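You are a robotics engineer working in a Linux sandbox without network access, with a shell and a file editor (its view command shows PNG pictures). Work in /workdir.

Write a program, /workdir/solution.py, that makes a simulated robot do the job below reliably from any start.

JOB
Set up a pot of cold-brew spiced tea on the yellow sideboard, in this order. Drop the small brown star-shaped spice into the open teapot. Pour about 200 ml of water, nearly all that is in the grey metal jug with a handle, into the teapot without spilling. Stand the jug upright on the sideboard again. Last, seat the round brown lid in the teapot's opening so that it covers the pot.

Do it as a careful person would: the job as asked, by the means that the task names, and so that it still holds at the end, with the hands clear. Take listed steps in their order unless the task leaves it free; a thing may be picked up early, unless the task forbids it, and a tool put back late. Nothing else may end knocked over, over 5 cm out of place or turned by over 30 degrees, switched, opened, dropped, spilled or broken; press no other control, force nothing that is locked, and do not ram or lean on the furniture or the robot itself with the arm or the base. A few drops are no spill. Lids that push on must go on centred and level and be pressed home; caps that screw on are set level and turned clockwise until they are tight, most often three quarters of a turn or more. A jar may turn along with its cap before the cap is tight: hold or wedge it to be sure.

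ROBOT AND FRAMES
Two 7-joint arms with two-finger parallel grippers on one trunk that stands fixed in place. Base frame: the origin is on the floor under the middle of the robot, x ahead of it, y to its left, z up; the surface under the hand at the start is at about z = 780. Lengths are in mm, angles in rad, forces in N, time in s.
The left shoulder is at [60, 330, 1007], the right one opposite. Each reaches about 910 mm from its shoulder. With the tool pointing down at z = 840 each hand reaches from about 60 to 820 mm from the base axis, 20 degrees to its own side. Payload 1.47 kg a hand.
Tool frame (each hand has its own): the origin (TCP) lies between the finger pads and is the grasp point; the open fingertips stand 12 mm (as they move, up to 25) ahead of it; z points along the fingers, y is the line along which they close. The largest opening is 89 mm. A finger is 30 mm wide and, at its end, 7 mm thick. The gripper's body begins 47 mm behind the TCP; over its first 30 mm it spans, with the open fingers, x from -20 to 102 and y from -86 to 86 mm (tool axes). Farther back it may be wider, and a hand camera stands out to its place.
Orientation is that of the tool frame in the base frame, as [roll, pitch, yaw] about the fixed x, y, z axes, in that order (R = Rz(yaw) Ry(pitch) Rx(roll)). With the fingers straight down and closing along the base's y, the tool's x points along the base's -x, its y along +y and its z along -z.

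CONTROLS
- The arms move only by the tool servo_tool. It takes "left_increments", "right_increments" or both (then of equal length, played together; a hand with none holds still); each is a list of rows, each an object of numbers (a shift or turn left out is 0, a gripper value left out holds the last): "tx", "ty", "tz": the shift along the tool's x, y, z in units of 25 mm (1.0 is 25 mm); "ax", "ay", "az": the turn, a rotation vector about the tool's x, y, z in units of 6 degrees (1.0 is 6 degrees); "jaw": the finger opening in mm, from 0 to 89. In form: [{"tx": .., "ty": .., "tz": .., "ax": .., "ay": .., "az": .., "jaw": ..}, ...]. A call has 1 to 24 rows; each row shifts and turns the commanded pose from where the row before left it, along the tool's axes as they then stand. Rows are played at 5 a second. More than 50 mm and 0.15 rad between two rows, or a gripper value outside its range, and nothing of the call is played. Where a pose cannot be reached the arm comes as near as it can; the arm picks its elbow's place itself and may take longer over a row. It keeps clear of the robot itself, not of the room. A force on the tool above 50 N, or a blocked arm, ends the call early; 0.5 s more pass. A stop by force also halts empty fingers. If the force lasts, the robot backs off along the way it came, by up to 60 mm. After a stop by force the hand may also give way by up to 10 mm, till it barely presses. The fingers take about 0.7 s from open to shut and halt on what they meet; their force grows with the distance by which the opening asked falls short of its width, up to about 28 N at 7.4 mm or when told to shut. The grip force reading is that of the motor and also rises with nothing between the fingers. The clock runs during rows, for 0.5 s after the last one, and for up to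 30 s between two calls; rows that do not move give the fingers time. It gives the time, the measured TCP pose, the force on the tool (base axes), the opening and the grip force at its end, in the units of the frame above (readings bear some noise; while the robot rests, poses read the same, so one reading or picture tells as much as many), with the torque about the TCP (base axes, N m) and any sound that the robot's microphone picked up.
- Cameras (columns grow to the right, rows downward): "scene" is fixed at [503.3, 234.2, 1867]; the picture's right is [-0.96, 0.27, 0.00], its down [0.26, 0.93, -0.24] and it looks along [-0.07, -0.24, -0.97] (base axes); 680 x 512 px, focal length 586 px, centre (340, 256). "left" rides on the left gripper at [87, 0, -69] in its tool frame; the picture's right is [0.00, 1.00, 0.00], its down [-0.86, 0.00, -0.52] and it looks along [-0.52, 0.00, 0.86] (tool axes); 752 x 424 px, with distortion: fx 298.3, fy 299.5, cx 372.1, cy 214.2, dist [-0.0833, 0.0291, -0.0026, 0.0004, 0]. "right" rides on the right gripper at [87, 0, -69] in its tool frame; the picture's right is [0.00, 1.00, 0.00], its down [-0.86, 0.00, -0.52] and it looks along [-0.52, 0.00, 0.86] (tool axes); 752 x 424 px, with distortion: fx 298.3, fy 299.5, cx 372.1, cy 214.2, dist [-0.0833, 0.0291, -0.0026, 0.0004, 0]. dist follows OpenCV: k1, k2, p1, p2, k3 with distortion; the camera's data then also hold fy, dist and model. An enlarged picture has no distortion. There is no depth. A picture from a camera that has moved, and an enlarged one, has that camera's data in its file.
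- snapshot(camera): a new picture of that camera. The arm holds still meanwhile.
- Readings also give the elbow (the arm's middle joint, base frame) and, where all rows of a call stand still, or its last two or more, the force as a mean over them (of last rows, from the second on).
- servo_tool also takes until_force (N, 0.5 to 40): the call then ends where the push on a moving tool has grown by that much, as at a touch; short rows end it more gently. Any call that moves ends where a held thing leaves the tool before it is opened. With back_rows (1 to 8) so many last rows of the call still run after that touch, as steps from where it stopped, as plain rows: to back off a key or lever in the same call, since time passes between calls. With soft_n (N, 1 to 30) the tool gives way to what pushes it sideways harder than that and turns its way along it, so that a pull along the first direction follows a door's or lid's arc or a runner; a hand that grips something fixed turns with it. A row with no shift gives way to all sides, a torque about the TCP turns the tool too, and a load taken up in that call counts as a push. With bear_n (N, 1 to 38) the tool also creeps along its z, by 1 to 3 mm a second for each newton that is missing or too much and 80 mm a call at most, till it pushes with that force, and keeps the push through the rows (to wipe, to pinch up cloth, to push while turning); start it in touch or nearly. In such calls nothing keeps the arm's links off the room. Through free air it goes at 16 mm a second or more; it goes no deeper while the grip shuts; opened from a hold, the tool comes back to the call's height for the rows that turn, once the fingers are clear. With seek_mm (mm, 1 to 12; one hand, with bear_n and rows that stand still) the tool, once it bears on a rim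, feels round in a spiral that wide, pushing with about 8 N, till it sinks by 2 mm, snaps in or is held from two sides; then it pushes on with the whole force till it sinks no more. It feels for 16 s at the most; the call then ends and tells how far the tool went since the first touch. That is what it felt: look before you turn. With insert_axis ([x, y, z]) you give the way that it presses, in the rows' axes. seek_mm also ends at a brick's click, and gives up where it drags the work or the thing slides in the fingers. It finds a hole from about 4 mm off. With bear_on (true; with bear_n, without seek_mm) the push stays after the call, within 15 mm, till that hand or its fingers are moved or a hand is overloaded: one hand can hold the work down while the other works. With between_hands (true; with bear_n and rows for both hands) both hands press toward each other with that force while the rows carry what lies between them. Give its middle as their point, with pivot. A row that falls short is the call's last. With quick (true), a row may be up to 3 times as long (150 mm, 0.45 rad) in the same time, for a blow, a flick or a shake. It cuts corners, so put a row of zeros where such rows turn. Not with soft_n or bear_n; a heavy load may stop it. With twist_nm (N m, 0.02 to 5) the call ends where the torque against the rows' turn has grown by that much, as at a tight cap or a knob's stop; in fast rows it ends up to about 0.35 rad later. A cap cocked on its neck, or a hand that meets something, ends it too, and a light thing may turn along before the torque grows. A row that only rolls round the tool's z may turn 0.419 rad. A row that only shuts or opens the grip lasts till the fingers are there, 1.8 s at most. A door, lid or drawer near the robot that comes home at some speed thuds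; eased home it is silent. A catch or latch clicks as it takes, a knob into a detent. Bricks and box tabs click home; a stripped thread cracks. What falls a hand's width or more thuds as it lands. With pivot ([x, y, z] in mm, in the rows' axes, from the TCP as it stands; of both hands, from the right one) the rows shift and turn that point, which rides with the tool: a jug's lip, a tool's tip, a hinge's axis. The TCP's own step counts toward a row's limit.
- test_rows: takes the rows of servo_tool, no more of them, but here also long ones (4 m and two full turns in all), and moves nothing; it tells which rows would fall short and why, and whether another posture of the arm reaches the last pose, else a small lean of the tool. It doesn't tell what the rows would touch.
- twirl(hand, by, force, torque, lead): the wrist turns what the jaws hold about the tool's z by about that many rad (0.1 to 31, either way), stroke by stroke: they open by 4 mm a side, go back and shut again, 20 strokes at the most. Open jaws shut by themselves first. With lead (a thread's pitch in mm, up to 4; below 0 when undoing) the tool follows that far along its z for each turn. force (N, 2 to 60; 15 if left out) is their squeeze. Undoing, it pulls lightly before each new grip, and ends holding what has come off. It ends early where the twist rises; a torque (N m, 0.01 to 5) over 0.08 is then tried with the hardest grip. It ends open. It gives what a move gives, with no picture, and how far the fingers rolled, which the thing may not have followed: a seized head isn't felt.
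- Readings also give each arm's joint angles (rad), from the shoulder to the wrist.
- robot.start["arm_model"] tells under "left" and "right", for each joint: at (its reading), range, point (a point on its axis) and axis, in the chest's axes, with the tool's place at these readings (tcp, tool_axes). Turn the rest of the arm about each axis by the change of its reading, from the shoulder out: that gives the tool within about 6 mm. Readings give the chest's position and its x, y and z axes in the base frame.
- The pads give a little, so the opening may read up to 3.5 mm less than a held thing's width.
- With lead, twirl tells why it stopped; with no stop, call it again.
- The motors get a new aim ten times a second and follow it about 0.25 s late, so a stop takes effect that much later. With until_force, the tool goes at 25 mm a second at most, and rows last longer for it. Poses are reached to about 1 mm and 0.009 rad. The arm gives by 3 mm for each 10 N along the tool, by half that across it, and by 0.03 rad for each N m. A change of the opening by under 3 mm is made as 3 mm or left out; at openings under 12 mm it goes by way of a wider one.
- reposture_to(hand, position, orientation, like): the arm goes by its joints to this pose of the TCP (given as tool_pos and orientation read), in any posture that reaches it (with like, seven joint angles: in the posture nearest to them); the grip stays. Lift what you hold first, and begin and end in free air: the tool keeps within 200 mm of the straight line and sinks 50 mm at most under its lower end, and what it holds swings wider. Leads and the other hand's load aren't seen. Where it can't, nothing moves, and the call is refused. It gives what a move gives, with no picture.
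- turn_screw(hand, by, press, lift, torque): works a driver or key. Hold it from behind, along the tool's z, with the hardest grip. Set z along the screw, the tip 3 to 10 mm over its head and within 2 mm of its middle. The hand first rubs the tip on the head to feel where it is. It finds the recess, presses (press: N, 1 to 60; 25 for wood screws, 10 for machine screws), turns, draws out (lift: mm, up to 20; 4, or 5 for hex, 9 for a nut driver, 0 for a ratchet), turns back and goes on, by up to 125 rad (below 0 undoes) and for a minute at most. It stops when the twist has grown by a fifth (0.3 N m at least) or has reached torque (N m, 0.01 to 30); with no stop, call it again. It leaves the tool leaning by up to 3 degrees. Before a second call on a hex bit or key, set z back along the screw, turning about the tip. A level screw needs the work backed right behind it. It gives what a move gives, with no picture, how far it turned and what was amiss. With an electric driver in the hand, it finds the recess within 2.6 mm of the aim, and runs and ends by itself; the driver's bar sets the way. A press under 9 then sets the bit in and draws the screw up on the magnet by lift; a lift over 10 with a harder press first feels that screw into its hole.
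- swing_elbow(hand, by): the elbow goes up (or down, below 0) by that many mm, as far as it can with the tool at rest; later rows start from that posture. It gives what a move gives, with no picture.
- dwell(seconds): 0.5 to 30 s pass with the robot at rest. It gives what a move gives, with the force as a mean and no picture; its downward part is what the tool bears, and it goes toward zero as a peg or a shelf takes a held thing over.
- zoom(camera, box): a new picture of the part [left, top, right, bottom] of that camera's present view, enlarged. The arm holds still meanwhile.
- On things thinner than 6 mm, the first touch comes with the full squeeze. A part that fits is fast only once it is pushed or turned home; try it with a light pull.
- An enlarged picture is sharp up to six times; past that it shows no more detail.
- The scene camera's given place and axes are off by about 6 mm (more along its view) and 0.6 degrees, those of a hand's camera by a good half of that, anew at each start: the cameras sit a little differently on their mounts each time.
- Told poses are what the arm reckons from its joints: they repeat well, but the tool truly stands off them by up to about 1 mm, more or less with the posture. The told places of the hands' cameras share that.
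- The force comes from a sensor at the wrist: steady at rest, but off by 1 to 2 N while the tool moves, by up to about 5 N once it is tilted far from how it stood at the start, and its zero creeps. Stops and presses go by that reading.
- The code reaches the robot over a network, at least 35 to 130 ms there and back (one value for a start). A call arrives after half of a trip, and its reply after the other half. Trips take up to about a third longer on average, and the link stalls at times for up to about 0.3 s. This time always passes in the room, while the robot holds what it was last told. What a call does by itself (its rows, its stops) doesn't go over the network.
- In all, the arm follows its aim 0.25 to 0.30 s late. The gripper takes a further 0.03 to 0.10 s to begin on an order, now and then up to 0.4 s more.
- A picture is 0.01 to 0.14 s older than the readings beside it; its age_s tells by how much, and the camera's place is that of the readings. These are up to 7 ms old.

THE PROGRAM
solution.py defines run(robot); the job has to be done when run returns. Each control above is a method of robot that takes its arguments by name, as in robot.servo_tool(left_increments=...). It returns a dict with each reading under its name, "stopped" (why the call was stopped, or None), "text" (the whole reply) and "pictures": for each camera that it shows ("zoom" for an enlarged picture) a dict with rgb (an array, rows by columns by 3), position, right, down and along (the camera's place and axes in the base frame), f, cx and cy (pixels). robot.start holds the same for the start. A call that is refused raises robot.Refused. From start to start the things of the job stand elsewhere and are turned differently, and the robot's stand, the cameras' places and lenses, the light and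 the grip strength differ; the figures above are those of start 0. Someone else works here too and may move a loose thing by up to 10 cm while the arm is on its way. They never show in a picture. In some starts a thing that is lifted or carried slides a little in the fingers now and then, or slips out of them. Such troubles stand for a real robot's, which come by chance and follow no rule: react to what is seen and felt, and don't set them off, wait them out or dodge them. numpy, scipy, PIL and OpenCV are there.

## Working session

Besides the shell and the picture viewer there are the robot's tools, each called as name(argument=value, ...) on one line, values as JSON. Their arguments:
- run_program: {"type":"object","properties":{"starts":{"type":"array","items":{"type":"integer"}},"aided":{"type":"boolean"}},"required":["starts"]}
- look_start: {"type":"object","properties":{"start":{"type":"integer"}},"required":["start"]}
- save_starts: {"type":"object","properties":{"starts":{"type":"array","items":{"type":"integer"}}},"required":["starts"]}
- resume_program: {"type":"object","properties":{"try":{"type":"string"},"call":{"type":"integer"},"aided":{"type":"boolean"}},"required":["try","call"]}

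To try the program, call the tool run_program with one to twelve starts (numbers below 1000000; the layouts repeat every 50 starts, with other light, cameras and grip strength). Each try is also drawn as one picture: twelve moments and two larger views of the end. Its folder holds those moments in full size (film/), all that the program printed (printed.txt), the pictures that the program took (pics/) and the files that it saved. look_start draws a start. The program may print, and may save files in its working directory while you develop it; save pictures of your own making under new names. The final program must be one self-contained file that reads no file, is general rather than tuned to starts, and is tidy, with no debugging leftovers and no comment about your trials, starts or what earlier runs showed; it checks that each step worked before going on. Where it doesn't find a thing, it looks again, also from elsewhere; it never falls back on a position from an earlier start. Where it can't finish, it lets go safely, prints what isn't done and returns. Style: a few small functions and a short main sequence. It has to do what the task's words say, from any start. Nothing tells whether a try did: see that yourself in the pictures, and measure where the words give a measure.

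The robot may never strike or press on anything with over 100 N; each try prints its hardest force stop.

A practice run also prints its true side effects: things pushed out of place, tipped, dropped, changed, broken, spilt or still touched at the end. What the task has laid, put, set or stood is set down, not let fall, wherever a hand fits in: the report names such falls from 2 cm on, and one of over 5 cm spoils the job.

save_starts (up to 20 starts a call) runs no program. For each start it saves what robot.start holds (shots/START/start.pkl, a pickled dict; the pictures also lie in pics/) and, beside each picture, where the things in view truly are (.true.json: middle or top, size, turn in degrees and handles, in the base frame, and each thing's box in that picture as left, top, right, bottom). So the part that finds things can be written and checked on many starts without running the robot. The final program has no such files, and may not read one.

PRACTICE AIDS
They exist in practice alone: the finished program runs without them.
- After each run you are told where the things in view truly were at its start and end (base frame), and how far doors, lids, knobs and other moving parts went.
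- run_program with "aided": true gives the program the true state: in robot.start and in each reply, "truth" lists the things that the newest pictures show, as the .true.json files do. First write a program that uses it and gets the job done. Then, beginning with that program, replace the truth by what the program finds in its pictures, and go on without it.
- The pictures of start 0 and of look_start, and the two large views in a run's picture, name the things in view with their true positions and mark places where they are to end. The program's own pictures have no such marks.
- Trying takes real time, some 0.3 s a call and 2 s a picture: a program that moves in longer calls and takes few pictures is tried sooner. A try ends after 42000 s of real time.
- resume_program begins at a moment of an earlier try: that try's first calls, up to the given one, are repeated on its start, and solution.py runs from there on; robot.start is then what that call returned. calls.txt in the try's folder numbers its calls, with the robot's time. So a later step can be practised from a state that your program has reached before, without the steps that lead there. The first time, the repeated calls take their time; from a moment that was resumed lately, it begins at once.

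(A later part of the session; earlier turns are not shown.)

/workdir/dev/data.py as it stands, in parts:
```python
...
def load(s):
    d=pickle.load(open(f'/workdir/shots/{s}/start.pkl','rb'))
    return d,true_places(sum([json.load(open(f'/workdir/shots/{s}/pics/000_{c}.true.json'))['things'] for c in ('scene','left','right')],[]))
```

run_program(starts=[110,111,112,113,114,115,116,117], aided=true)

```text
start 110: the program ran to its end; ended at 429 s after 250 calls; force stops 0; side effects: none; picture: runs/045_start110/film.png
truly, at the start (base frame, mm): star anise middle [255.0, 126.0, 784.0], turned 25.0 degrees; teapot middle [569.0, -84.0, 839.0], turned 58.0 degrees; pewter jug middle [237.0, -285.0, 850.0], turned -84.0 degrees; yellow sideboard top top [455.0, 255.0, 780.0], turned -90.0 degrees; teapot lid middle [374.0, 142.0, 800.0], turned -8.0 degrees; parsley plant middle [400.0, 280.0, 889.0], turned -90.0 degrees; right buffet lamp middle [460.0, -420.0, 1180.0], turned 180.0 degrees
truly, at the end (base frame, mm): teapot middle [569.0, -84.0, 839.0], turned 58.0 degrees; pewter jug middle [259.0, -260.0, 850.0], turned -77.0 degrees; teapot lid middle [570.0, -78.0, 909.0], turned 15.0 degrees; parsley plant middle [400.0, 280.0, 889.0], turned -90.0 degrees; right buffet lamp middle [460.0, -420.0, 1180.0], turned 180.0 degrees; fruit bowl middle [380.0, 500.0, 816.0], turned -90.0 degrees
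truly, parts that move: yellow sideboard ring drawer slides from 0 (shut) to 323 (open) mm: 0 at the start, 0 to 0 on the way, 0 at the end; yellow sideboard linen drawer slides from 0 (shut) to 323 (open) mm: 0 at the start, 0 to 0 on the way, 0 at the end; yellow sideboard middle right door turns from 0 (shut) to 105 (open) degrees: 0 at the start, 0 to 0 on the way, 0 at the end
 9 lamp 2
heading -8 pinch [ 0.   0.  36.5] handle 239
Trouble: the jug is no longer where it was
   [survey] 3 lid 6 teapot 7/0d jug 5/-154d plant 12 lamp 1
heading -8 pinch [  0.    0.  144.5] handle 122
   [weigh] zero [-0.05, -0.07]
   [truth] jug [ 234.5 -261.6  921. ] -> [ 234.5 -260.6  928. ] yaw -84.0 -84.0 tilt 7 t 167.9
rim [  0.  -28.  -38.5] 0.959349 9.2
   [held] jug [-13.9 -41.   94.7] tilt 11 turn [-0.2 -0.2] w 8.0 t 176.3
rim [  0. -32. -44.] 0.1424276 8.0
put back True [ 0.5 -0.5 64.6] [-0.1  0.3 -6.9]
   [weigh] zero [0.14, 0.11]
Trouble: the jug is not square in the fingers
   [truth] jug [ 243.7 -248.7 1026. ] -> [ 252.1 -238.   921. ] yaw -82.0 -78.0 tilt 0 t 196.3
   [survey] 3 lid 6 teapot 7/0d jug 5/0d plant 10 lamp 2
heading -8 pinch [ 0.   0.  79.5] handle 282
   [weigh] zero [-0.02, -0.06]
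rim [  0.  -28.  -37.5] 0.9942978 9.2
   [held] jug [-17.6 -27.5  52.4] tilt 2 turn [-0.1 -0.1] w 10.8 t 237.8
rim [  0.  -37.5 -17. ] 0.8774916 10.8
put back True [-0.4 -0.1 21.1] [ 0.   0.4 -5.9]
   [weigh] zero [-0.24, -0.22]
Trouble: the jug slid in the fingers
   [truth] jug [ 258.5 -237.9 1068. ] -> [ 260.5 -237.9  921. ] yaw -79.0 -79.0 tilt 0 t 259.1
   [survey] 3 lid 6 teapot 7/0d jug 5/0d plant 14 lamp 2
heading -8 pinch [ 0.   0.  78.5] handle 281
   [weigh] zero [-0.03, -0.04]
   [truth] jug [ 260.5 -237.9  921. ] -> [ 261.5 -237.9  925. ] yaw -79.0 -79.0 tilt 7 t 292.0
rim [  0.  -28.5 -37. ] 0.9944461 9.2
   [held] jug [-17.6 -32.2  29.4] tilt 7 turn [ 0.4 -0.2] w 9.2 t 300.3
rim [  0. -28. -37.] 0.9980949 9.2
   [held] jug [-18.  -32.8  29.5] tilt 7 turn [-0.1  0.1] w 9.2 t 303.8
rim [  0.  -28.5 -36.5] 0.9929733 9.2
   [held] jug [-17.3 -34.3  29.1] tilt 60 turn [-67.2   0.2] w 9.2 t 321.0
rim [  0.  -29.  -36.5] 0.99245536 9.2
POURED 1.8899999999999997 slid 0.5
   [weigh] full [6.66, 6.63, 6.63] after [4.91, 4.91, 4.92] ml 176
put back True [ 0.9 -0.4 -1.7] [-0.3 -0.1 -3. ]
   [weigh] zero [-0.34, -0.31]
   [truth] jug [ 642.8  -88.5 1071. ] -> [ 253.7 -237.1  921. ] yaw -87.0 -77.0 tilt 0 t 375.6
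   [truth] star [596. -92. 794.] -> [553. -46. 814.] yaw 16.0 -168.0 tilt 1 t 375.6
   [survey] 3 lid 6 teapot 6/0d jug 6/0d plant 10 lamp 3
lid left [  0.    0.  -61.8]
lid fit [ 2.  -0.6 39. ] 0.8133809
   [held] lid [ 0.2 -0.2 40.3] tilt 20 turn [  0.1 -19.9] w 19.6 t 414.2
lid fit [ 2.7 -0.8 38.5] 0.8015009
seat 0.6000000000000227 [ 0.5 -0.7  0.3]
   [truth] lid [ 490.  -14. 1033.] -> [570. -78. 899.] yaw 17.0 15.0 tilt 0 t 424.9

start 111: the program ran to its end; ended at 256 s after 140 calls; force stops 0; side effects: none; picture: runs/045_start111/film.png
truly, at the start (base frame, mm): star anise middle [326.0, -30.0, 784.0], turned -143.0 degrees; teapot middle [500.0, 73.0, 839.0], turned -90.0 degrees; pewter jug middle [400.0, -231.0, 850.0], turned -90.0 degrees; yellow sideboard top top [505.0, 305.0, 780.0], turned -90.0 degrees; teapot lid middle [293.0, 102.0, 800.0], turned 82.0 degrees; parsley plant middle [450.0, 330.0, 889.0], turned -90.0 degrees; right buffet lamp middle [510.0, -370.0, 1180.0], turned 180.0 degrees
truly, at the end (base frame, mm): teapot middle [500.0, 73.0, 839.0], turned -89.0 degrees; pewter jug middle [390.0, -226.0, 850.0], turned -91.0 degrees; yellow sideboard top top [505.0, 305.0, 780.0], turned -90.0 degrees; teapot lid middle [500.0, 72.0, 909.0], turned 96.0 degrees; parsley plant middle [450.0, 330.0, 889.0], turned -90.0 degrees; right buffet lamp middle [510.0, -370.0, 1180.0], turned 180.0 degrees; fruit bowl middle [430.0, 550.0, 816.0], turned -90.0 degrees; yellow sideboard ring drawer middle [411.0, -232.0, 664.0], slid to 0.0 (shut 0.0, open 323.0)
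truly, parts that move: yellow sideboard ring drawer slides from 0 (shut) to 323 (open) mm: 0 at the start, 0 to 0 on the way, 0 at the end
   [survey] 3 star 5 lid 2 teapot 4/0d jug 6/1d plant 12 lamp 9
star right [ 0.   0.  63.8]
pinch 23 28.0 12.1
   [held] star [ 3.1 -0.4 18.4] tilt 20 turn [ -0.1 -20.2] w 28.0 t 50.6
   [truth] star [ 457.   36. 1061.] -> [524.  51. 794.] yaw -161.0 12.0 tilt 0 t 64.1
   [survey] 3 lid 2 teapot 4/0d jug 6/0d plant 13 lamp 7
   [survey] 3 lid 2 teapot 5/0d jug 6/0d plant 12 lamp 9
heading -7 pinch [ 0.   0.  67.5] handle 270
   [weigh] zero [0.35, 0.36]
   [truth] jug [ 400.  -207.5  921. ] -> [ 399.  -207.5  925. ] yaw -90.0 -90.0 tilt 7 t 117.8
rim [  0.  -28.  -40.5] 0.9962753 9.2
   [held] jug [-17.4 -31.8  29.3] tilt 7 turn [-0.1  0.1] w 9.2 t 126.1
rim [  0.  -28.5 -40.5] 0.9969874 9.2
   [held] jug [-18.4 -32.4  29.5] tilt 7 turn [ 0.1 -0.3] w 9.2 t 130.4
rim [  0. -29. -40.] 0.9792657 9.2
   [held] jug [-18.1 -31.9  29.8] tilt 60 turn [-67.   0.] w 9.2 t 147.4
rim [  0. -29. -40.] 0.9729408 9.2
POURED 1.8499999999999996 slid 0.5
   [weigh] full [6.89, 6.85, 6.81] after [4.65, 4.61, 4.61] ml 227
put back True [-1.6  0.4 -0.1] [ 0.  -0.1 -2.2]
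   [weigh] zero [-0.19, -0.16]
   [truth] jug [ 575.    64.4 1072. ] -> [ 390.4 -202.5  921. ] yaw -85.0 -91.0 tilt 0 t 202.2
   [truth] star [524.  51. 794.] -> [525.  99. 814.] yaw 12.0 3.0 tilt 1 t 202.2
   [survey] 3 lid 2 teapot 4/0d jug 6/0d plant 12 lamp 9
lid left [  0.    0.  -44.4]
lid fit [-1.4 -0.  42.5] 0.7479194
   [held] lid [-3.7  0.5 39.4] tilt 20 turn [  0.1 -20.1] w 19.6 t 243.0
lid fit [-2.8  0.7 43. ] 0.7780667
seat -0.3000000000001819 [0.  0.7 0.3]
   [truth] lid [ 409.  125. 1032.] -> [500.  72. 899.] yaw 94.0 96.0 tilt 0 t 253.1

start 112: the program ran to its end; ended at 251 s after 140 calls; force stops 0; side effects: none; picture: runs/045_start112/film.png
truly, at the start (base frame, mm): star anise middle [339.0, -101.0, 784.0], turned 118.0 degrees; teapot middle [623.0, 34.0, 839.0], turned 14.0 degrees; pewter jug middle [539.0, -193.0, 850.0], turned 8.0 degrees; yellow sideboard top top [555.0, 255.0, 780.0], turned -90.0 degrees; teapot lid middle [337.0, 142.0, 800.0], turned 17.0 degrees; parsley plant middle [500.0, 280.0, 889.0], turned -90.0 degrees
truly, at the end (base frame, mm): teapot middle [623.0, 34.0, 839.0], turned 14.0 degrees; pewter jug middle [536.0, -191.0, 850.0], turned 9.0 degrees; yellow sideboard top top [555.0, 255.0, 780.0], turned -90.0 degrees; teapot lid middle [624.0, 36.0, 909.0], turned 24.0 degrees; parsley plant middle [500.0, 280.0, 889.0], turned -90.0 degrees; fruit bowl middle [480.0, 500.0, 816.0], turned -90.0 degrees; right buffet lamp middle [560.0, -420.0, 1180.0], turned 180.0 degrees; yellow sideboard ring drawer middle [461.0, -282.0, 664.0], slid to 0.0 (shut 0.0, open 323.0)
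truly, parts that move: yellow sideboard ring drawer slides from 0 (shut) to 323 (open) mm: 0 at the start, 0 to 0 on the way, 0 at the end
   [survey] 3 star 5 lid 5 teapot 9/-1d jug 4/0d plant 7 lamp 5
star right [ 0.   0.  39.7]
pinch 23 29.3 14.6
   [held] star [-2. -0. 20.] tilt 20 turn [  0.  -19.8] w 29.3 t 49.7
   [truth] star [ 567.    5. 1058.] -> [614.  80. 803.] yaw 110.0 -111.0 tilt 128 t 63.8
   [survey] 3 lid 5 teapot 4/0d jug 6/1d plant 7 lamp 5
   [survey] 3 lid 5 teapot 9/-1d jug 6/0d plant 13 lamp 6
heading -7 pinch [ 0.   0.  30.5] handle 8
   [weigh] zero [0.07, 0.08]
   [truth] jug [ 515.7 -196.3  921. ] -> [ 517.7 -200.3  924. ] yaw 8.0 8.0 tilt 7 t 117.2
rim [  0. -28. -42.] 0.7474073 9.3
   [held] jug [ 17.9 -32.1  29.1] tilt 7 turn [ 0.  -0.1] w 9.3 t 125.3
rim [  0. -28. -42.] 0.7283666 9.3
   [held] jug [ 17.1 -32.7  29.1] tilt 7 turn [-0.2  0. ] w 9.3 t 129.2
rim [  0. -28. -42.] 0.6103154 9.3
   [held] jug [ 17.4 -32.5  29. ] tilt 60 turn [-66.9   0.1] w 9.3 t 145.5
rim [  0.  -28.  -42.5] 0.5770404 9.3
POURED 2.04 slid -0.5
   [weigh] full [6.92, 6.9, 6.89] after [4.74, 4.71, 4.73] ml 222
put back True [-1.  -0.5 -0.5] [-0.1  0.2 -4.8]
   [weigh] zero [-0.08, -0.08]
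   [truth] jug [ 707.3   23.8 1072. ] -> [ 512.8 -194.7  921. ] yaw 71.0 9.0 tilt 0 t 198.6
   [truth] star [614.  80. 803.] -> [588.  50. 814.] yaw -111.0 -77.0 tilt 179 t 198.6
   [survey] 3 lid 5 teapot 8/-1d jug 4/0d plant 13 lamp 5
lid left [  0.    0.  -34.2]
lid fit [ 2.1  0.4 37. ] 0.76419455
   [held] lid [ 1.4 -0.1 38.9] tilt 20 turn [ -0.1 -19.8] w 19.7 t 238.0
lid fit [ 2.1  0.4 37. ] 0.7823751
seat 0.09999999999990905 [-0.3  0.4  0.2]
   [truth] lid [ 531.   83. 1034.] -> [624.  36. 899.] yaw 25.0 24.0 tilt 0 t 247.9

start 113: the program ran to its end; ended at 364 s after 200 calls; force stops 0; side effects: none; picture: runs/045_start113/film.png
truly, at the start (base frame, mm): star anise middle [370.0, 14.0, 784.0], turned 79.0 degrees; teapot middle [524.0, 64.0, 839.0], turned 94.0 degrees; pewter jug middle [563.0, -160.0, 850.0], turned 177.0 degrees; yellow sideboard top top [555.0, 255.0, 780.0], turned -90.0 degrees; teapot lid middle [371.0, 146.0, 800.0], turned 9.0 degrees; parsley plant middle [500.0, 280.0, 889.0], turned -90.0 degrees
truly, at the end (base frame, mm): teapot middle [524.0, 64.0, 839.0], turned 94.0 degrees; pewter jug middle [559.0, -157.0, 850.0], turned -175.0 degrees; yellow sideboard top top [555.0, 255.0, 780.0], turned -90.0 degrees; teapot lid middle [527.0, 68.0, 909.0], turned 56.0 degrees; parsley plant middle [500.0, 280.0, 889.0], turned -90.0 degrees; fruit bowl middle [480.0, 500.0, 816.0], turned -90.0 degrees; right buffet lamp middle [560.0, -420.0, 1180.0], turned -180.0 degrees; yellow sideboard ring drawer middle [461.0, -282.0, 664.0], slid to 0.0 (shut 0.0, open 323.0)
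truly, parts that move: yellow sideboard ring drawer slides from 0 (shut) to 323 (open) mm: 0 at the start, 0 to 0 on the way, 0 at the end
Trouble: the jug is no longer where it was
Trouble: the jug is no longer where it was
   [survey] 3 star 5 lid 6 teapot 6/0d jug 9/0d plant 19 lamp 10
star left [  0.   0. -46.]
pinch 23 29.2 16.1
   [held] star [-3.5 -0.5 19.7] tilt 20 turn [ -0.  -19.7] w 29.2 t 93.3
   [truth] star [ 472.  104. 1058.] -> [550.  66. 793.] yaw 93.0 136.0 tilt 174 t 106.2
   [survey] 3 lid 6 teapot 7/0d jug 9/0d plant 21 lamp 10
   [survey] 3 lid 6 teapot 6/0d jug 9/0d plant 15 lamp 10
heading -4 pinch [  0.    0.  -25.5] handle 177
   [weigh] zero [0.44, 0.44]
   [truth] jug [ 586.5 -161.2  921. ] -> [ 581.5 -158.8  925. ] yaw 177.0 -177.0 tilt 6 t 160.8
rim [  0. -28. -42.] 0.9987501 8.5
   [held] jug [-18.4 -29.5  29.2] tilt 7 turn [0.1 0. ] w 8.5 t 169.1
rim [  0. -28. -42.] 0.9986775 8.5
   [held] jug [-18.4 -30.8  28.4] tilt 7 turn [-0.  -0.3] w 8.5 t 174.5
rim [  0.  -28.  -42.5] 0.99142736 8.5
   [held] jug [-18.4 -30.4  28.1] tilt 60 turn [-67.2   0.1] w 8.5 t 191.4
rim [  0. -28. -42.] 0.9924309 8.5
POURED 2.16 slid 0.0
   [weigh] full [7.16, 7.17, 7.13] after [5.1, 5.16, 5.14] ml 206
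put back True [-1.3 -0.7 -0.3] [-0.1  0.1 -3.2]
   [weigh] zero [0.39, 0.44]
   [truth] jug [ 599.9   64.1 1074. ] -> [ 582.4 -155.   921. ] yaw -80.0 -175.0 tilt 0 t 248.2
   [truth] star [550.  66. 793.] -> [554.  64. 814.] yaw 136.0 133.0 tilt 179 t 248.2
Trouble: the jug is no longer where it was
Trouble: the jug is no longer where it was
Trouble: the jug is no longer where it was
   [survey] 3 lid 6 teapot 6/0d jug 7/1d plant 15 lamp 10
lid left [  0.    0.  -76.3]
lid fit [-0.9 -2.8 45.5] 0.76604736
   [held] lid [-6.3  0.4 39.1] tilt 20 turn [ -0.2 -20.1] w 19.6 t 349.2
lid fit [-2.6 -2.2 45.5] 0.71424884
seat 0.10000000000002274 [ 0.3 -0.1  0.7]
   [truth] lid [ 434.  124. 1032.] -> [527.  68. 899.] yaw 57.0 56.0 tilt 0 t 360.5

start 114: the program ran to its end; ended at 250 s after 140 calls; force stops 0; side effects: none; picture: runs/045_start114/film.png
truly, at the start (base frame, mm): star anise middle [297.0, 235.0, 784.0], turned -29.0 degrees; teapot middle [506.0, 70.0, 839.0], turned 0.0 degrees; pewter jug middle [485.0, -99.0, 850.0], turned -98.0 degrees; yellow sideboard top top [505.0, 355.0, 780.0], turned -90.0 degrees; teapot lid middle [553.0, 235.0, 800.0], turned -152.0 degrees; right buffet lamp middle [510.0, -320.0, 1180.0], turned 180.0 degrees; parsley plant middle [450.0, 380.0, 889.0], turned -90.0 degrees
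truly, at the end (base frame, mm): teapot middle [506.0, 70.0, 839.0], turned 0.0 degrees; pewter jug middle [478.0, -94.0, 850.0], turned -97.0 degrees; yellow sideboard top top [505.0, 355.0, 780.0], turned -90.0 degrees; teapot lid middle [510.0, 70.0, 909.0], turned -126.0 degrees; parsley plant middle [450.0, 380.0, 889.0], turned -90.0 degrees; right buffet lamp middle [510.0, -320.0, 1180.0], turned 180.0 degrees; yellow sideboard ring drawer middle [411.0, -182.0, 664.0], slid to 0.0 (shut 0.0, open 323.0); fruit bowl middle [430.0, 600.0, 816.0], turned -90.0 degrees
truly, parts that move: yellow sideboard ring drawer slides from 0 (shut) to 323 (open) mm: 0 at the start, 0 to 0 on the way, 0 at the end
   [survey] 3 star 1 lid 3 teapot 6/0d jug 2/-1d plant 14 lamp 11
star left [  0.    0.  -21.6]
pinch 23 28.8 17.1
   [held] star [ 2.3 -0.7 19.7] tilt 20 turn [ -0.2 -20.1] w 28.8 t 50.3
   [truth] star [ 457.  102. 1060.] -> [527.  96. 794.] yaw -38.0 -58.0 tilt 0 t 62.4
   [survey] 3 lid 3 teapot 6/0d jug 2/-1d plant 15 lamp 11
   [survey] 3 lid 4 teapot 6/0d jug 2/-1d plant 14 lamp 12
heading -8 pinch [ 0.   0.  58.5] handle 261
   [weigh] zero [-0.13, -0.13]
rim [  0.  -28.  -43.5] 0.99567705 9.2
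   [held] jug [-17.2 -31.4  29.8] tilt 7 turn [0.1 0. ] w 9.2 t 122.8
rim [  0. -28. -43.] 0.9934003 9.2
   [held] jug [-17.7 -32.6  29.6] tilt 7 turn [-0.3 -0.4] w 9.2 t 126.2
rim [  0.  -28.  -43.5] 0.98038393 9.2
   [held] jug [-17.7 -32.8  29.7] tilt 60 turn [-66.9   0.2] w 9.2 t 142.4
rim [  0.  -28.  -43.5] 0.9088658 9.2
POURED 2.0300000000000002 slid 0.0
   [weigh] full [6.83, 6.83, 6.83] after [4.65, 4.65, 4.63] ml 223
put back True [-0.3  0.5  0.2] [-0.5 -0.2 -2.6]
   [weigh] zero [-0.09, -0.1]
   [truth] jug [ 589.    66.4 1071. ] -> [480.9 -70.7 921. ] yaw -85.0 -97.0 tilt 0 t 196.8
   [truth] star [527.  96. 794.] -> [485. 103. 814.] yaw -58.0 -15.0 tilt 1 t 196.8
   [survey] 3 lid 4 teapot 6/1d jug 2/-2d plant 14 lamp 11
lid left [  0.    0.  -55.9]
lid fit [-2.9 -0.2 46. ] 0.80071026
   [held] lid [-0.6 -0.6 39.1] tilt 20 turn [ -0.1 -20. ] w 19.6 t 236.9
lid fit [-2.6 -0.6 44.5] 0.810176
seat -0.10000000000002274 [ 0.3 -0.3  0.8]
   [truth] lid [ 418.  124. 1033.] -> [510.  70. 899.] yaw -125.0 -126.0 tilt 0 t 246.8

start 115: the program ran to its end; ended at 248 s after 140 calls; force stops 0; side effects: none; picture: runs/045_start115/film.png
truly, at the start (base frame, mm): star anise middle [311.0, -16.0, 784.0], turned 168.0 degrees; teapot middle [587.0, -72.0, 839.0], turned -128.0 degrees; pewter jug middle [298.0, -133.0, 850.0], turned 173.0 degrees; yellow sideboard top top [455.0, 305.0, 780.0], turned -90.0 degrees; teapot lid middle [374.0, 149.0, 800.0], turned -22.0 degrees; right buffet lamp middle [460.0, -370.0, 1180.0], turned 180.0 degrees; parsley plant middle [400.0, 330.0, 889.0], turned -90.0 degrees
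truly, at the end (base frame, mm): teapot middle [587.0, -72.0, 839.0], turned -128.0 degrees; pewter jug middle [300.0, -136.0, 850.0], turned 171.0 degrees; teapot lid middle [585.0, -74.0, 909.0], turned -29.0 degrees; parsley plant middle [400.0, 330.0, 889.0], turned -90.0 degrees; right buffet lamp middle [460.0, -370.0, 1180.0], turned 180.0 degrees; fruit bowl middle [380.0, 550.0, 816.0], turned -90.0 degrees; yellow sideboard ring drawer middle [361.0, -232.0, 664.0], slid to 0.0 (shut 0.0, open 323.0); yellow sideboard linen drawer middle [362.0, 305.0, 664.0], slid to 0.0 (shut 0.0, open 323.0)
truly, parts that move: yellow sideboard linen drawer slides from 0 (shut) to 323 (open) mm: 0 at the start, 0 to 0 on the way, 0 at the end; yellow sideboard ring drawer slides from 0 (shut) to 323 (open) mm: 0 at the start, 0 to 0 on the way, 0 at the end
   [survey] 3 star 6 lid 2 teapot 3/1d jug 4/-1d plant 13 lamp 5
star right [ 0.   8.  51.7]
pinch 23 28.4 17.1
   [held] star [ 2.3 -0.  20.7] tilt 28 turn [  0.3 -20.1] w 28.4 t 48.1
   [truth] star [ 532.  -99. 1059.] -> [587. -44. 794.] yaw 137.0 137.0 tilt 0 t 60.5
   [survey] 3 lid 2 teapot 3/1d jug 4/-1d plant 12 lamp 9
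   [survey] 3 lid 2 teapot 3/1d jug 4/0d plant 12 lamp 9
heading -9 pinch [  0.    0.  195.5] handle 173
   [weigh] zero [-0.34, -0.37]
   [truth] jug [ 321.3 -135.9  921. ] -> [ 319.2 -134.7  925. ] yaw 173.0 171.0 tilt 7 t 110.5
rim [  0.  -28.  -38.5] 0.9611963 8.8
   [held] jug [ 16.9 -32.5  28.4] tilt 7 turn [-0.2  0. ] w 8.8 t 118.5
rim [  0.  -28.  -38.5] 0.995932 8.8
   [held] jug [ 17.2 -32.5  27.4] tilt 7 turn [0.  0.6] w 8.8 t 124.0
rim [  0. -28. -38.] 0.9922044 8.8
   [held] jug [ 17.4 -31.2  28.3] tilt 60 turn [-66.8  -0.1] w 8.8 t 140.4
rim [  0. -28. -38.] 0.97891736 8.8
POURED 2.0600000000000005 slid 0.5
   [weigh] full [6.35, 6.3, 6.27] after [4.31, 4.31, 4.29] ml 204
put back True [ 0.3  1.1 -0.9] [-0.5 -0.6 -2. ]
   [weigh] zero [-0.68, -0.71]
   [truth] jug [ 658.2  -89.8 1074. ] -> [ 323.2 -139.7  921. ] yaw 68.0 171.0 tilt 0 t 196.6
   [truth] star [587. -44. 794.] -> [563. -39. 814.] yaw 137.0 113.0 tilt 1 t 196.6
   [survey] 3 lid 2 teapot 9/1d jug 4/0d plant 12 lamp 5
lid left [  0.    0.  -30.1]
lid fit [-1.3 -2.2 44.5] 0.79369557
   [held] lid [-2.7 -0.4 40.3] tilt 20 turn [  0.2 -19.8] w 19.6 t 234.6
lid fit [-1.3 -2.2 44.5] 0.8126303
seat 0.39999999999997726 [ 0.1  0.5 -0.1]
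   [truth] lid [ 500.   -5. 1032.] -> [585. -74. 899.] yaw -29.0 -29.0 tilt 0 t 245.0

start 116: the program ran to its end; ended at 545 s after 311 calls; force stops 0; side effects: teapot lid is still touched; picture: runs/045_start116/film.png
truly, at the start (base frame, mm): star anise middle [447.0, 179.0, 784.0], turned 98.0 degrees; teapot middle [645.0, 33.0, 839.0], turned -15.0 degrees; pewter jug middle [504.0, -154.0, 850.0], turned 169.0 degrees; yellow sideboard top top [555.0, 305.0, 780.0], turned -90.0 degrees; teapot lid middle [348.0, 283.0, 800.0], turned 106.0 degrees; right buffet lamp middle [560.0, -370.0, 1180.0], turned -180.0 degrees; parsley plant middle [500.0, 330.0, 889.0], turned -90.0 degrees
truly, at the end (base frame, mm): teapot middle [645.0, 33.0, 839.0], turned -15.0 degrees; pewter jug middle [507.0, -155.0, 850.0], turned 164.0 degrees; teapot lid middle [277.0, 330.0, 1067.0], turned -134.0 degrees; parsley plant middle [500.0, 330.0, 889.0], turned -90.0 degrees; right buffet lamp middle [560.0, -370.0, 1180.0], turned -180.0 degrees; fruit bowl middle [480.0, 550.0, 816.0], turned -90.0 degrees; yellow sideboard ring drawer middle [461.0, -232.0, 664.0], slid to 0.0 (shut 0.0, open 323.0)
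truly, parts that move: yellow sideboard ring drawer slides from 0 (shut) to 323 (open) mm: 0 at the start, 0 to 0 on the way, 0 at the end; yellow sideboard linen drawer slides from 0 (shut) to 323 (open) mm: 0 at the start, 0 to 0 on the way, 0 at the end
t 26 t 329.5
   [held] lid [-0.6 -0.  41.5] tilt 31 turn [ -0.2 -34.9] w 19.2 t 335.8
   [truth] lid [ 494.   39. 1136.] -> [ 281.  330. 1063.] yaw -131.0 -133.0 tilt 26 t 342.8
   [held] lid [-1.2 -0.2 41.9] tilt 31 turn [ -0.2 -34.8] w 19.2 t 350.5
   [truth] lid [ 313.  270. 1135.] -> [ 280.  330. 1064.] yaw -131.0 -132.0 tilt 26 t 359.1
Trouble: the lid was not found
   [held] lid [-0.7  0.5 42.2] tilt 31 turn [  0.2 -34.8] w 19.2 t 368.5
   [truth] lid [ 393.  151. 1135.] -> [ 281.  331. 1063.] yaw -131.0 -132.0 tilt 26 t 373.7
   [held] lid [-1.6 -0.3 41.5] tilt 29 turn [  0.1 -34.9] w 19.2 t 381.4
   [truth] lid [ 492.   41. 1135.] -> [ 279.  331. 1063.] yaw -131.0 -133.0 tilt 24 t 388.4
   [held] lid [-2.3 -0.1 41.1] tilt 26 turn [  0. -35.] w 19.2 t 396.2
   [truth] lid [ 312.  270. 1135.] -> [ 279.  330. 1061.] yaw -132.0 -133.0 tilt 19 t 404.7
Trouble: the lid was not found
   [held] lid [-3.4 -0.5 42.4] tilt 24 turn [  0.  -34.9] w 19.2 t 414.8
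   [truth] lid [ 391.  152. 1133.] -> [ 279.  330. 1062.] yaw -132.0 -134.0 tilt 19 t 420.7
   [held] lid [-3.5 -0.3 42.7] tilt 24 turn [  0. -35.] w 19.2 t 426.9
   [truth] lid [ 492.   40. 1133.] -> [ 279.  330. 1062.] yaw -132.0 -133.0 tilt 19 t 433.7
   [held] lid [-3.5  0.4 42.2] tilt 24 turn [ -0.1 -34.9] w 19.2 t 440.7
   [truth] lid [ 312.  270. 1134.] -> [ 279.  330. 1062.] yaw -133.0 -133.0 tilt 19 t 449.0
Trouble: the lid was not found
   [held] lid [-4.   0.3 42.8] tilt 24 turn [  0.  -35.1] w 19.2 t 459.0
   [truth] lid [ 391.  151. 1133.] -> [ 278.  330. 1060.] yaw -132.0 -134.0 tilt 15 t 465.5
   [held] lid [-4.9 -0.9 43.4] tilt 20 turn [  0.1 -34.8] w 19.2 t 472.4
   [truth] lid [ 490.   42. 1131.] -> [ 278.  330. 1057.] yaw -133.0 -134.0 tilt 12 t 480.1
   [held] lid [-6.4 -0.6 45.8] tilt 17 turn [  0.1 -35. ] w 19.2 t 488.5
   [truth] lid [ 311.  271. 1129.] -> [ 277.  331. 1057.] yaw -133.0 -135.0 tilt 12 t 497.0
Trouble: the lid was not found
   [held] lid [-7.1 -0.5 45.7] tilt 17 turn [ -0.2 -34.9] w 19.2 t 506.3
   [truth] lid [ 390.  150. 1129.] -> [ 277.  331. 1057.] yaw -134.0 -134.0 tilt 12 t 511.4
   [held] lid [-6.6 -0.1 45.1] tilt 17 turn [ -0.3 -35. ] w 19.2 t 517.7
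   [truth] lid [ 490.   40. 1129.] -> [ 278.  331. 1058.] yaw -134.0 -134.0 tilt 12 t 525.7
   [held] lid [-7.  -0.7 45.1] tilt 17 turn [ -0.2 -34.9] w 19.2 t 533.5
   [truth] lid [ 310.  271. 1129.] -> [ 277.  330. 1057.] yaw -134.0 -134.0 tilt 12 t 542.2
Trouble: the lid was not found
Not done: seating the lid

start 117: the program ran to its end; ended at 260 s after 175 calls; force stops 1, the hardest at 50 N; side effects: star anise was dropped, not set down; picture: runs/045_start117/film.png
truly, at the start (base frame, mm): star anise middle [394.0, 182.0, 784.0], turned -12.0 degrees; teapot middle [496.0, -73.0, 839.0], turned -90.0 degrees; pewter jug middle [270.0, -138.0, 850.0], turned -82.0 degrees; yellow sideboard top top [455.0, 255.0, 780.0], turned -90.0 degrees; teapot lid middle [246.0, 118.0, 800.0], turned -16.0 degrees; parsley plant middle [400.0, 280.0, 889.0], turned -90.0 degrees; right buffet lamp middle [460.0, -420.0, 1180.0], turned -180.0 degrees
truly, at the end (base frame, mm): star anise middle [472.0, 89.0, 784.0], turned 104.0 degrees; teapot middle [496.0, -73.0, 839.0], turned -90.0 degrees; pewter jug middle [270.0, -138.0, 850.0], turned -82.0 degrees; yellow sideboard top top [455.0, 255.0, 780.0], turned -90.0 degrees; teapot lid middle [246.0, 118.0, 800.0], turned -16.0 degrees; parsley plant middle [395.0, 288.0, 889.0], turned -85.0 degrees; right buffet lamp middle [460.0, -420.0, 1180.0], turned -180.0 degrees; fruit bowl middle [380.0, 500.0, 816.0], turned -90.0 degrees
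   [survey] 3 star 4 lid 8 teapot 4/0d jug 5/1d plant 8 lamp 14
star left [  0.   24.  -99.1]
Trouble: the fingers missed the spice
   [truth] star [394. 182. 786.] -> [394. 189. 786.] yaw -12.0 -6.0 tilt 0 t 56.2
   [survey] 3 star 4 lid 8 teapot 4/0d jug 5/1d plant 8 lamp 14
star left [  0.   24.  -98.1]
Trouble: the fingers missed the spice
   [truth] star [394. 189. 786.] -> [393. 193. 786.] yaw -6.0 -9.0 tilt 0 t 100.0
   [survey] 3 star 4 lid 8 teapot 4/0d jug 5/1d plant 9 lamp 2
star left [  0.   24.  -97.5]
   [stop] 135.7 stopped in row 1 (left hand): the held thing left the tool; the commanded pose is now the measured one
Trouble: the fingers missed the spice
   [truth] star [393. 193. 786.] -> [395. 200. 786.] yaw -9.0 -8.0 tilt 0 t 145.6
   [survey] 3 star 4 lid 8 teapot 4/0d jug 5/1d plant 9 lamp 13
star left [  0.   24.  -96.4]
Trouble: the fingers missed the spice
   [truth] star [395. 200. 786.] -> [400. 207. 786.] yaw -8.0 -20.0 tilt 0 t 189.6
   [survey] 3 star 4 lid 8 teapot 4/1d jug 5/1d plant 13 lamp 2
star left [  0.   24.  -95.2]
   [stop] 210.4 stopped in row 3 (left hand): the force on the tool passed its limit at 50 N (the readings are from after the stop); the commanded pose is now the measured one
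Trouble: stopped in row 3 (left hand): the force on the tool passed its limit at 50 N (the readings are from after the stop); the commanded pose is now the measured one
   [survey] 3 star 3 lid 8 teapot 4/0d jug 5/1d plant 9 lamp 13
star left [  0.   24.  -95.2]
pinch 23 27.6 14.9
Trouble: stopped (left hand): the held thing left the tool; the commanded pose is now the measured one
Not done: dropping the spice into the teapot; pouring the water and standing the jug up again; seating the lid
```

```bash
cd /workdir; head -40 runs/045_start116/printed.txt; echo; head -14 runs/045_start110/printed.txt; echo; sed -n 100,150p runs/045_start116/calls.txt | cut -c1-200
```

```text
   [survey] 3 star 4 lid 5 teapot 5/1d jug 3/0d plant 9 lamp 6
star left [0.  0.  8.4]
pinch 26 30.4 11.0
   [held] star [ 8.1 -0.5 18. ] tilt 23 turn [  0.3 -19.8] w 30.0 t 48.1
   [truth] star [ 603.   51. 1063.] -> [645.  11. 794.] yaw 57.0 45.0 tilt 0 t 61.7
   [survey] 3 lid 5 teapot 5/1d jug 3/0d plant 11 lamp 6
   [survey] 3 lid 5 teapot 5/0d jug 3/0d plant 10 lamp 6
heading -9 pinch [  0.    0.  -33.5] handle 169
   [weigh] zero [-0.09, -0.12]
   [truth] jug [ 527.1 -158.5  921. ] -> [ 525.7 -165.1  925. ] yaw 169.0 165.0 tilt 6 t 114.3
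rim [  0. -28. -41.] 0.64771736 9.6
   [held] jug [-20.  -34.1  28.7] tilt 7 turn [-0.3 -0.1] w 9.6 t 122.2
rim [  0. -28. -42.] 0.49670902 9.6
   [held] jug [-18.9 -33.3  33.3] tilt 6 turn [-0.3 -0.2] w 10.0 t 127.5
rim [  0.  -28.  -36.5] 0.77665186 10.0
   [held] jug [-17.8 -34.4  32.4] tilt 59 turn [-65.3   0.1] w 10.0 t 143.7
rim [  0. -28. -37.] 0.87704146 10.0
POURED 2.24 slid 4.0
   [weigh] full [6.86, 6.84, 6.85] after [4.82, 4.85, 4.85] ml 205
put back True [ 0.3 -0.4  2.4] [ 0.1  0.3 -3. ]
   [weigh] zero [-0.14, -0.15]
   [truth] jug [ 728.8   29.5 1068. ] -> [ 529.6 -161.5  921. ] yaw -87.0 164.0 tilt 0 t 198.7
   [truth] star [645.  11. 794.] -> [625.  66. 813.] yaw 45.0 2.0 tilt 1 t 198.7
   [survey] 3 lid 5 teapot 4/0d jug 2/1d plant 9 lamp 6
lid left [   0.     0.  -114.4]
lid fit [-1.9 -1.9 45.5] 0.77095336
   [held] lid [ 1.9 -0.9 40.2] tilt 20 turn [  0.1 -19.8] w 19.6 t 240.1
lid fit [-2.6 -2.1 45. ] 0.8150895
seat 3.6000000000000227 [-0.5  0.4  0.3]
seat 8.0 [-1.5  0.6 -0.4]
seat 3.7000000000000455 [-0.5 -0.7  0. ]
seat 9.100000000000023 [ 0.8 -0.9  0.1]
seat 8.200000000000045 [ 1.7  0.2 -0.4]
seat 7.399999999999977 [ 0.3  2.2 -1.6]
seat 8.700000000000045 [-0.5  1.4 -0.4]
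seat 9.799999999999955 [-0.1  0.2  0.1]
seat 10.100000000000023 [-0.6  0.6  0.1]
seat 9.799999999999955 [-0.3  0.4 -0.1]
seat 9.899999999999977 [-0.3  0.3  0.1]
seat 9.899999999999977 [-0.3  0.   0.2]

   [survey] 3 star 4 lid 6 teapot 6/0d jug 5/0d plant 14 lamp 2
star left [  0.    0.  -17.1]
pinch 23 29.5 19.8
   [held] star [ 3.1 -0.1 18.8] tilt 20 turn [  0.2 -19.8] w 29.5 t 50.0
   [truth] star [ 524.  -41. 1061.] -> [596. -92. 794.] yaw 4.0 16.0 tilt 0 t 64.6
   [survey] 3 lid 6 teapot 7/0d jug 5/0d plant 11 lamp 2
   [survey] 3 lid 6 teapot 6/0d jug 5/-37d plant 14 lamp 2
heading -8 pinch [ 0.   0.  36.5] handle 239
Trouble: the jug is no longer where it was
   [survey] 3 lid 6 teapot 6/0d jug 5/-37d plant 9 lamp 2
heading -8 pinch [ 0.   0.  36.5] handle 239
Trouble: the jug is no longer where it was
   [survey] 3 lid 6 teapot 7/0d jug 5/-154d plant 12 lamp 1
heading -8 pinch [  0.    0.  144.5] handle 122

100 190.6 s servo_tool
101 194.1 s dwell
102 197.7 s dwell
103 198.7 s servo_tool
104 198.7 s snapshot
105 201.5 s reposture_to
106 202.3 s servo_tool
107 204.7 s reposture_to
108 204.8 s snapshot
109 207.2 s reposture_to
110 209.1 s servo_tool
111 211.0 s reposture_to
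112 211.1 s snapshot
113 212.8 s reposture_to
114 215.7 s servo_tool
115 217.9 s reposture_to
116 218.0 s snapshot
117 220.1 s reposture_to
118 221.5 s servo_tool
119 224.1 s reposture_to
120 225.5 s servo_tool
121 225.6 s snapshot
122 227.0 s servo_tool
123 227.0 s snapshot
124 227.9 s servo_tool
125 231.4 s servo_tool
126 232.6 s servo_tool
127 232.7 s snapshot
128 237.3 s servo_tool
129 240.1 s reposture_to
130 240.2 s snapshot
131 242.1 s reposture_to
132 243.3 s servo_tool
133 245.8 s servo_tool
134 246.5 s servo_tool
135 247.3 s servo_tool
136 249.5 s servo_tool
137 250.3 s servo_tool
138 251.1 s servo_tool
139 253.2 s servo_tool
140 254.8 s servo_tool
141 255.6 s servo_tool
142 257.7 s servo_tool
143 259.2 s servo_tool
144 260.0 s servo_tool
145 262.1 s servo_tool
146 263.0 s servo_tool
147 263.7 s servo_tool
148 265.8 s servo_tool
149 266.6 s servo_tool
150 267.4 s servo_tool
```

View /workdir/runs/045_start117/film.png

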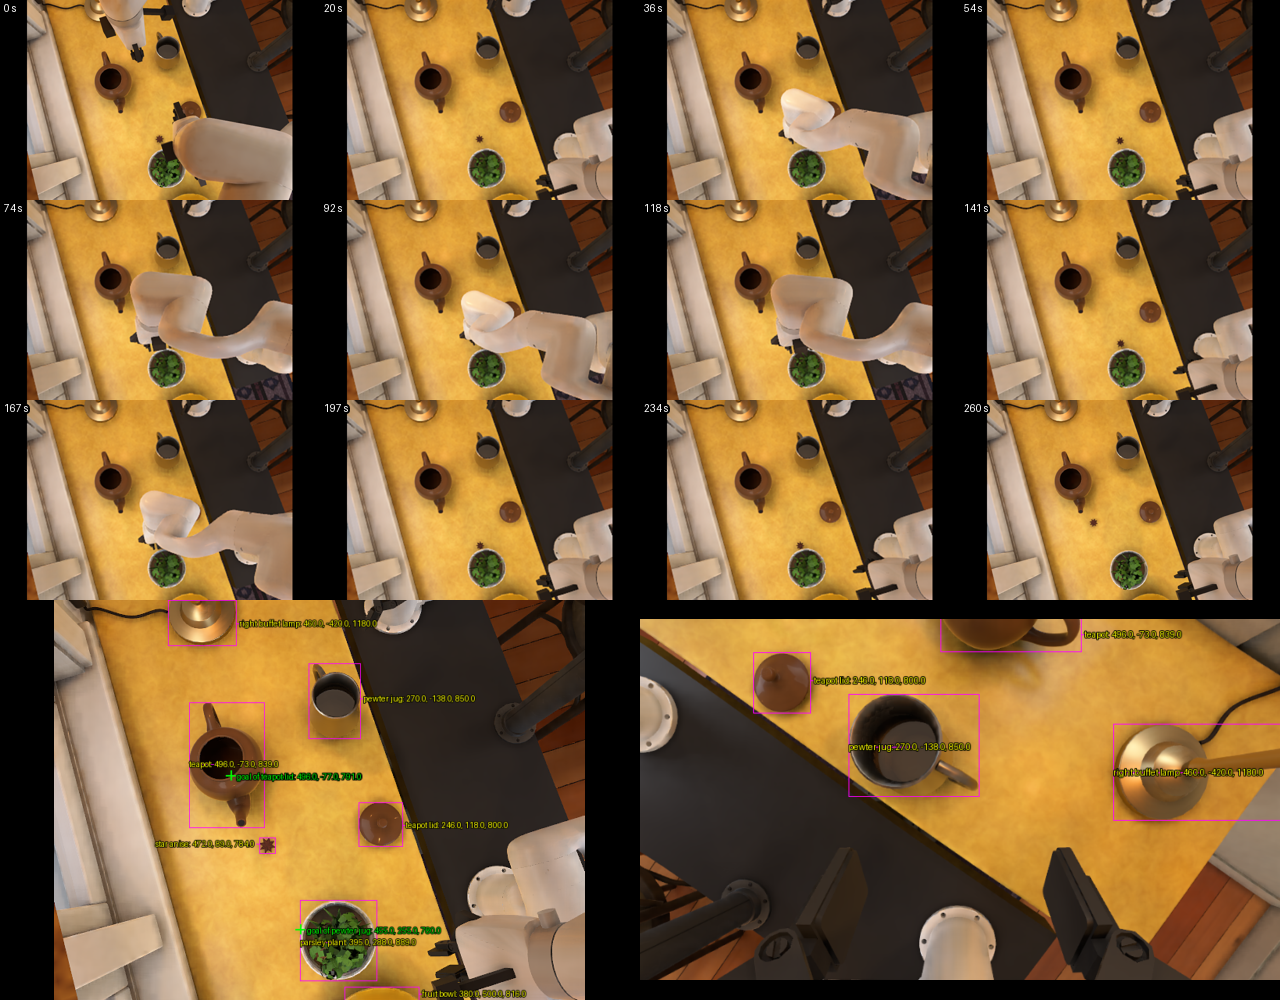

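```bash
cd /workdir; sed -n 40,52p runs/045_start116/printed.txt; python3 - <<'E'
import pickle,glob,numpy as np
np.set_printoptions(precision=1,suppress=True,linewidth=200)
for d in sorted(glob.glob('runs/04[45]_*')):
    L=pickle.load(open(d+'/arm.pkl','rb'))['log']
    for i,e in enumerate(L):
        if 'drop_spice' in e['by'] and 'lower' in e['by'] and e['pose'][0][2]<815 and 'rise' in L[i+1]['by']:
            print(d, e['t'], e['pose'][0], e['pose'][1], 'after rise', L[i+1]['pose'][0][2])
E
```

```text
seat 9.899999999999977 [-0.3  0.   0.2]
seat 9.100000000000023 [ 0.1  0.4 -1.4]
seat 8.5 [ 0.3  0.4 -1.1]
seat 10.100000000000023 [0.1 0.4 0. ]
seat 10.799999999999955 [0.1 0.5 0. ]
seat 12.0 [-0.3  1.  -0.1]
seat 12.399999999999977 [-0.4  0.9 -0.5]
seat 12.0 [-0.7  0.4 -0.6]
Trouble: the left hand fell short
   [held] lid [-1.4 -0.2 41.9] tilt 31 turn [  0.  -34.9] w 19.2 t 323.1
   [truth] lid [ 393.  151. 1135.] -> [ 281.  330. 1063.] yaw -131.0 -132.0 tilt 26 t 329.5
   [held] lid [-0.6 -0.  41.5] tilt 31 turn [ -0.2 -34.9] w 19.2 t 335.8
   [truth] lid [ 494.   39. 1136.] -> [ 281.  330. 1063.] yaw -131.0 -133.0 tilt 26 t 342.8
runs/044_start104 38.3 [309.5  18.  803.5] [   0.1    0.  -170.3] after rise 804.8
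runs/044_start105 37.6 [ 439.1 -135.2  806.7] [  0.2  16.3 -33.3] after rise 808.6
runs/044_start106 40.7 [510.1  24.2 802.6] [ -0.1  -0.1 -19.3] after rise 804.7
runs/044_start108 40.4 [ 496.  -119.6  803. ] [  0.2   0.  -46.3] after rise 805.1
runs/045_start110 37.9 [253.4 127.9 802.9] [ -0.   0. -17.] after rise 804.8
runs/045_start111 40.5 [320.8 -31.2 802.5] [-0.   0.  64.2] after rise 804.7
runs/045_start112 39.1 [ 341.8 -101.1  803.3] [-0.   0.  39.9] after rise 805.2
runs/045_start113 82.6 [375.   12.6 802.8] [  0.1   0.  -46.1] after rise 804.8
runs/045_start114 38.6 [294.4 235.1 802.5] [  0.    0.  -21.6] after rise 804.4
runs/045_start115 37.4 [310.5 -13.8 804.5] [-0.   8.  51.6] after rise 806.7
runs/045_start116 39.2 [439.  179.7 803.4] [0.1 0.  8.3] after rise 805.2
runs/045_start117 38.1 [392.2 174.8 806.5] [ -0.2  24.1 -99. ] after rise 808.5
runs/045_start117 82.6 [391.8 181.  806.5] [  0.1  23.9 -97.8] after rise 808.8
runs/045_start117 128.3 [391.2 184.1 806.4] [  0.1  24.4 -97.6] after rise 808.6
runs/045_start117 172.7 [393.  192.3 806.5] [ -0.1  24.  -96.8] after rise 808.5
runs/045_start117 246.8 [396.2 197.6 806.7] [ -0.3  24.1 -95. ] after rise 808.6
```

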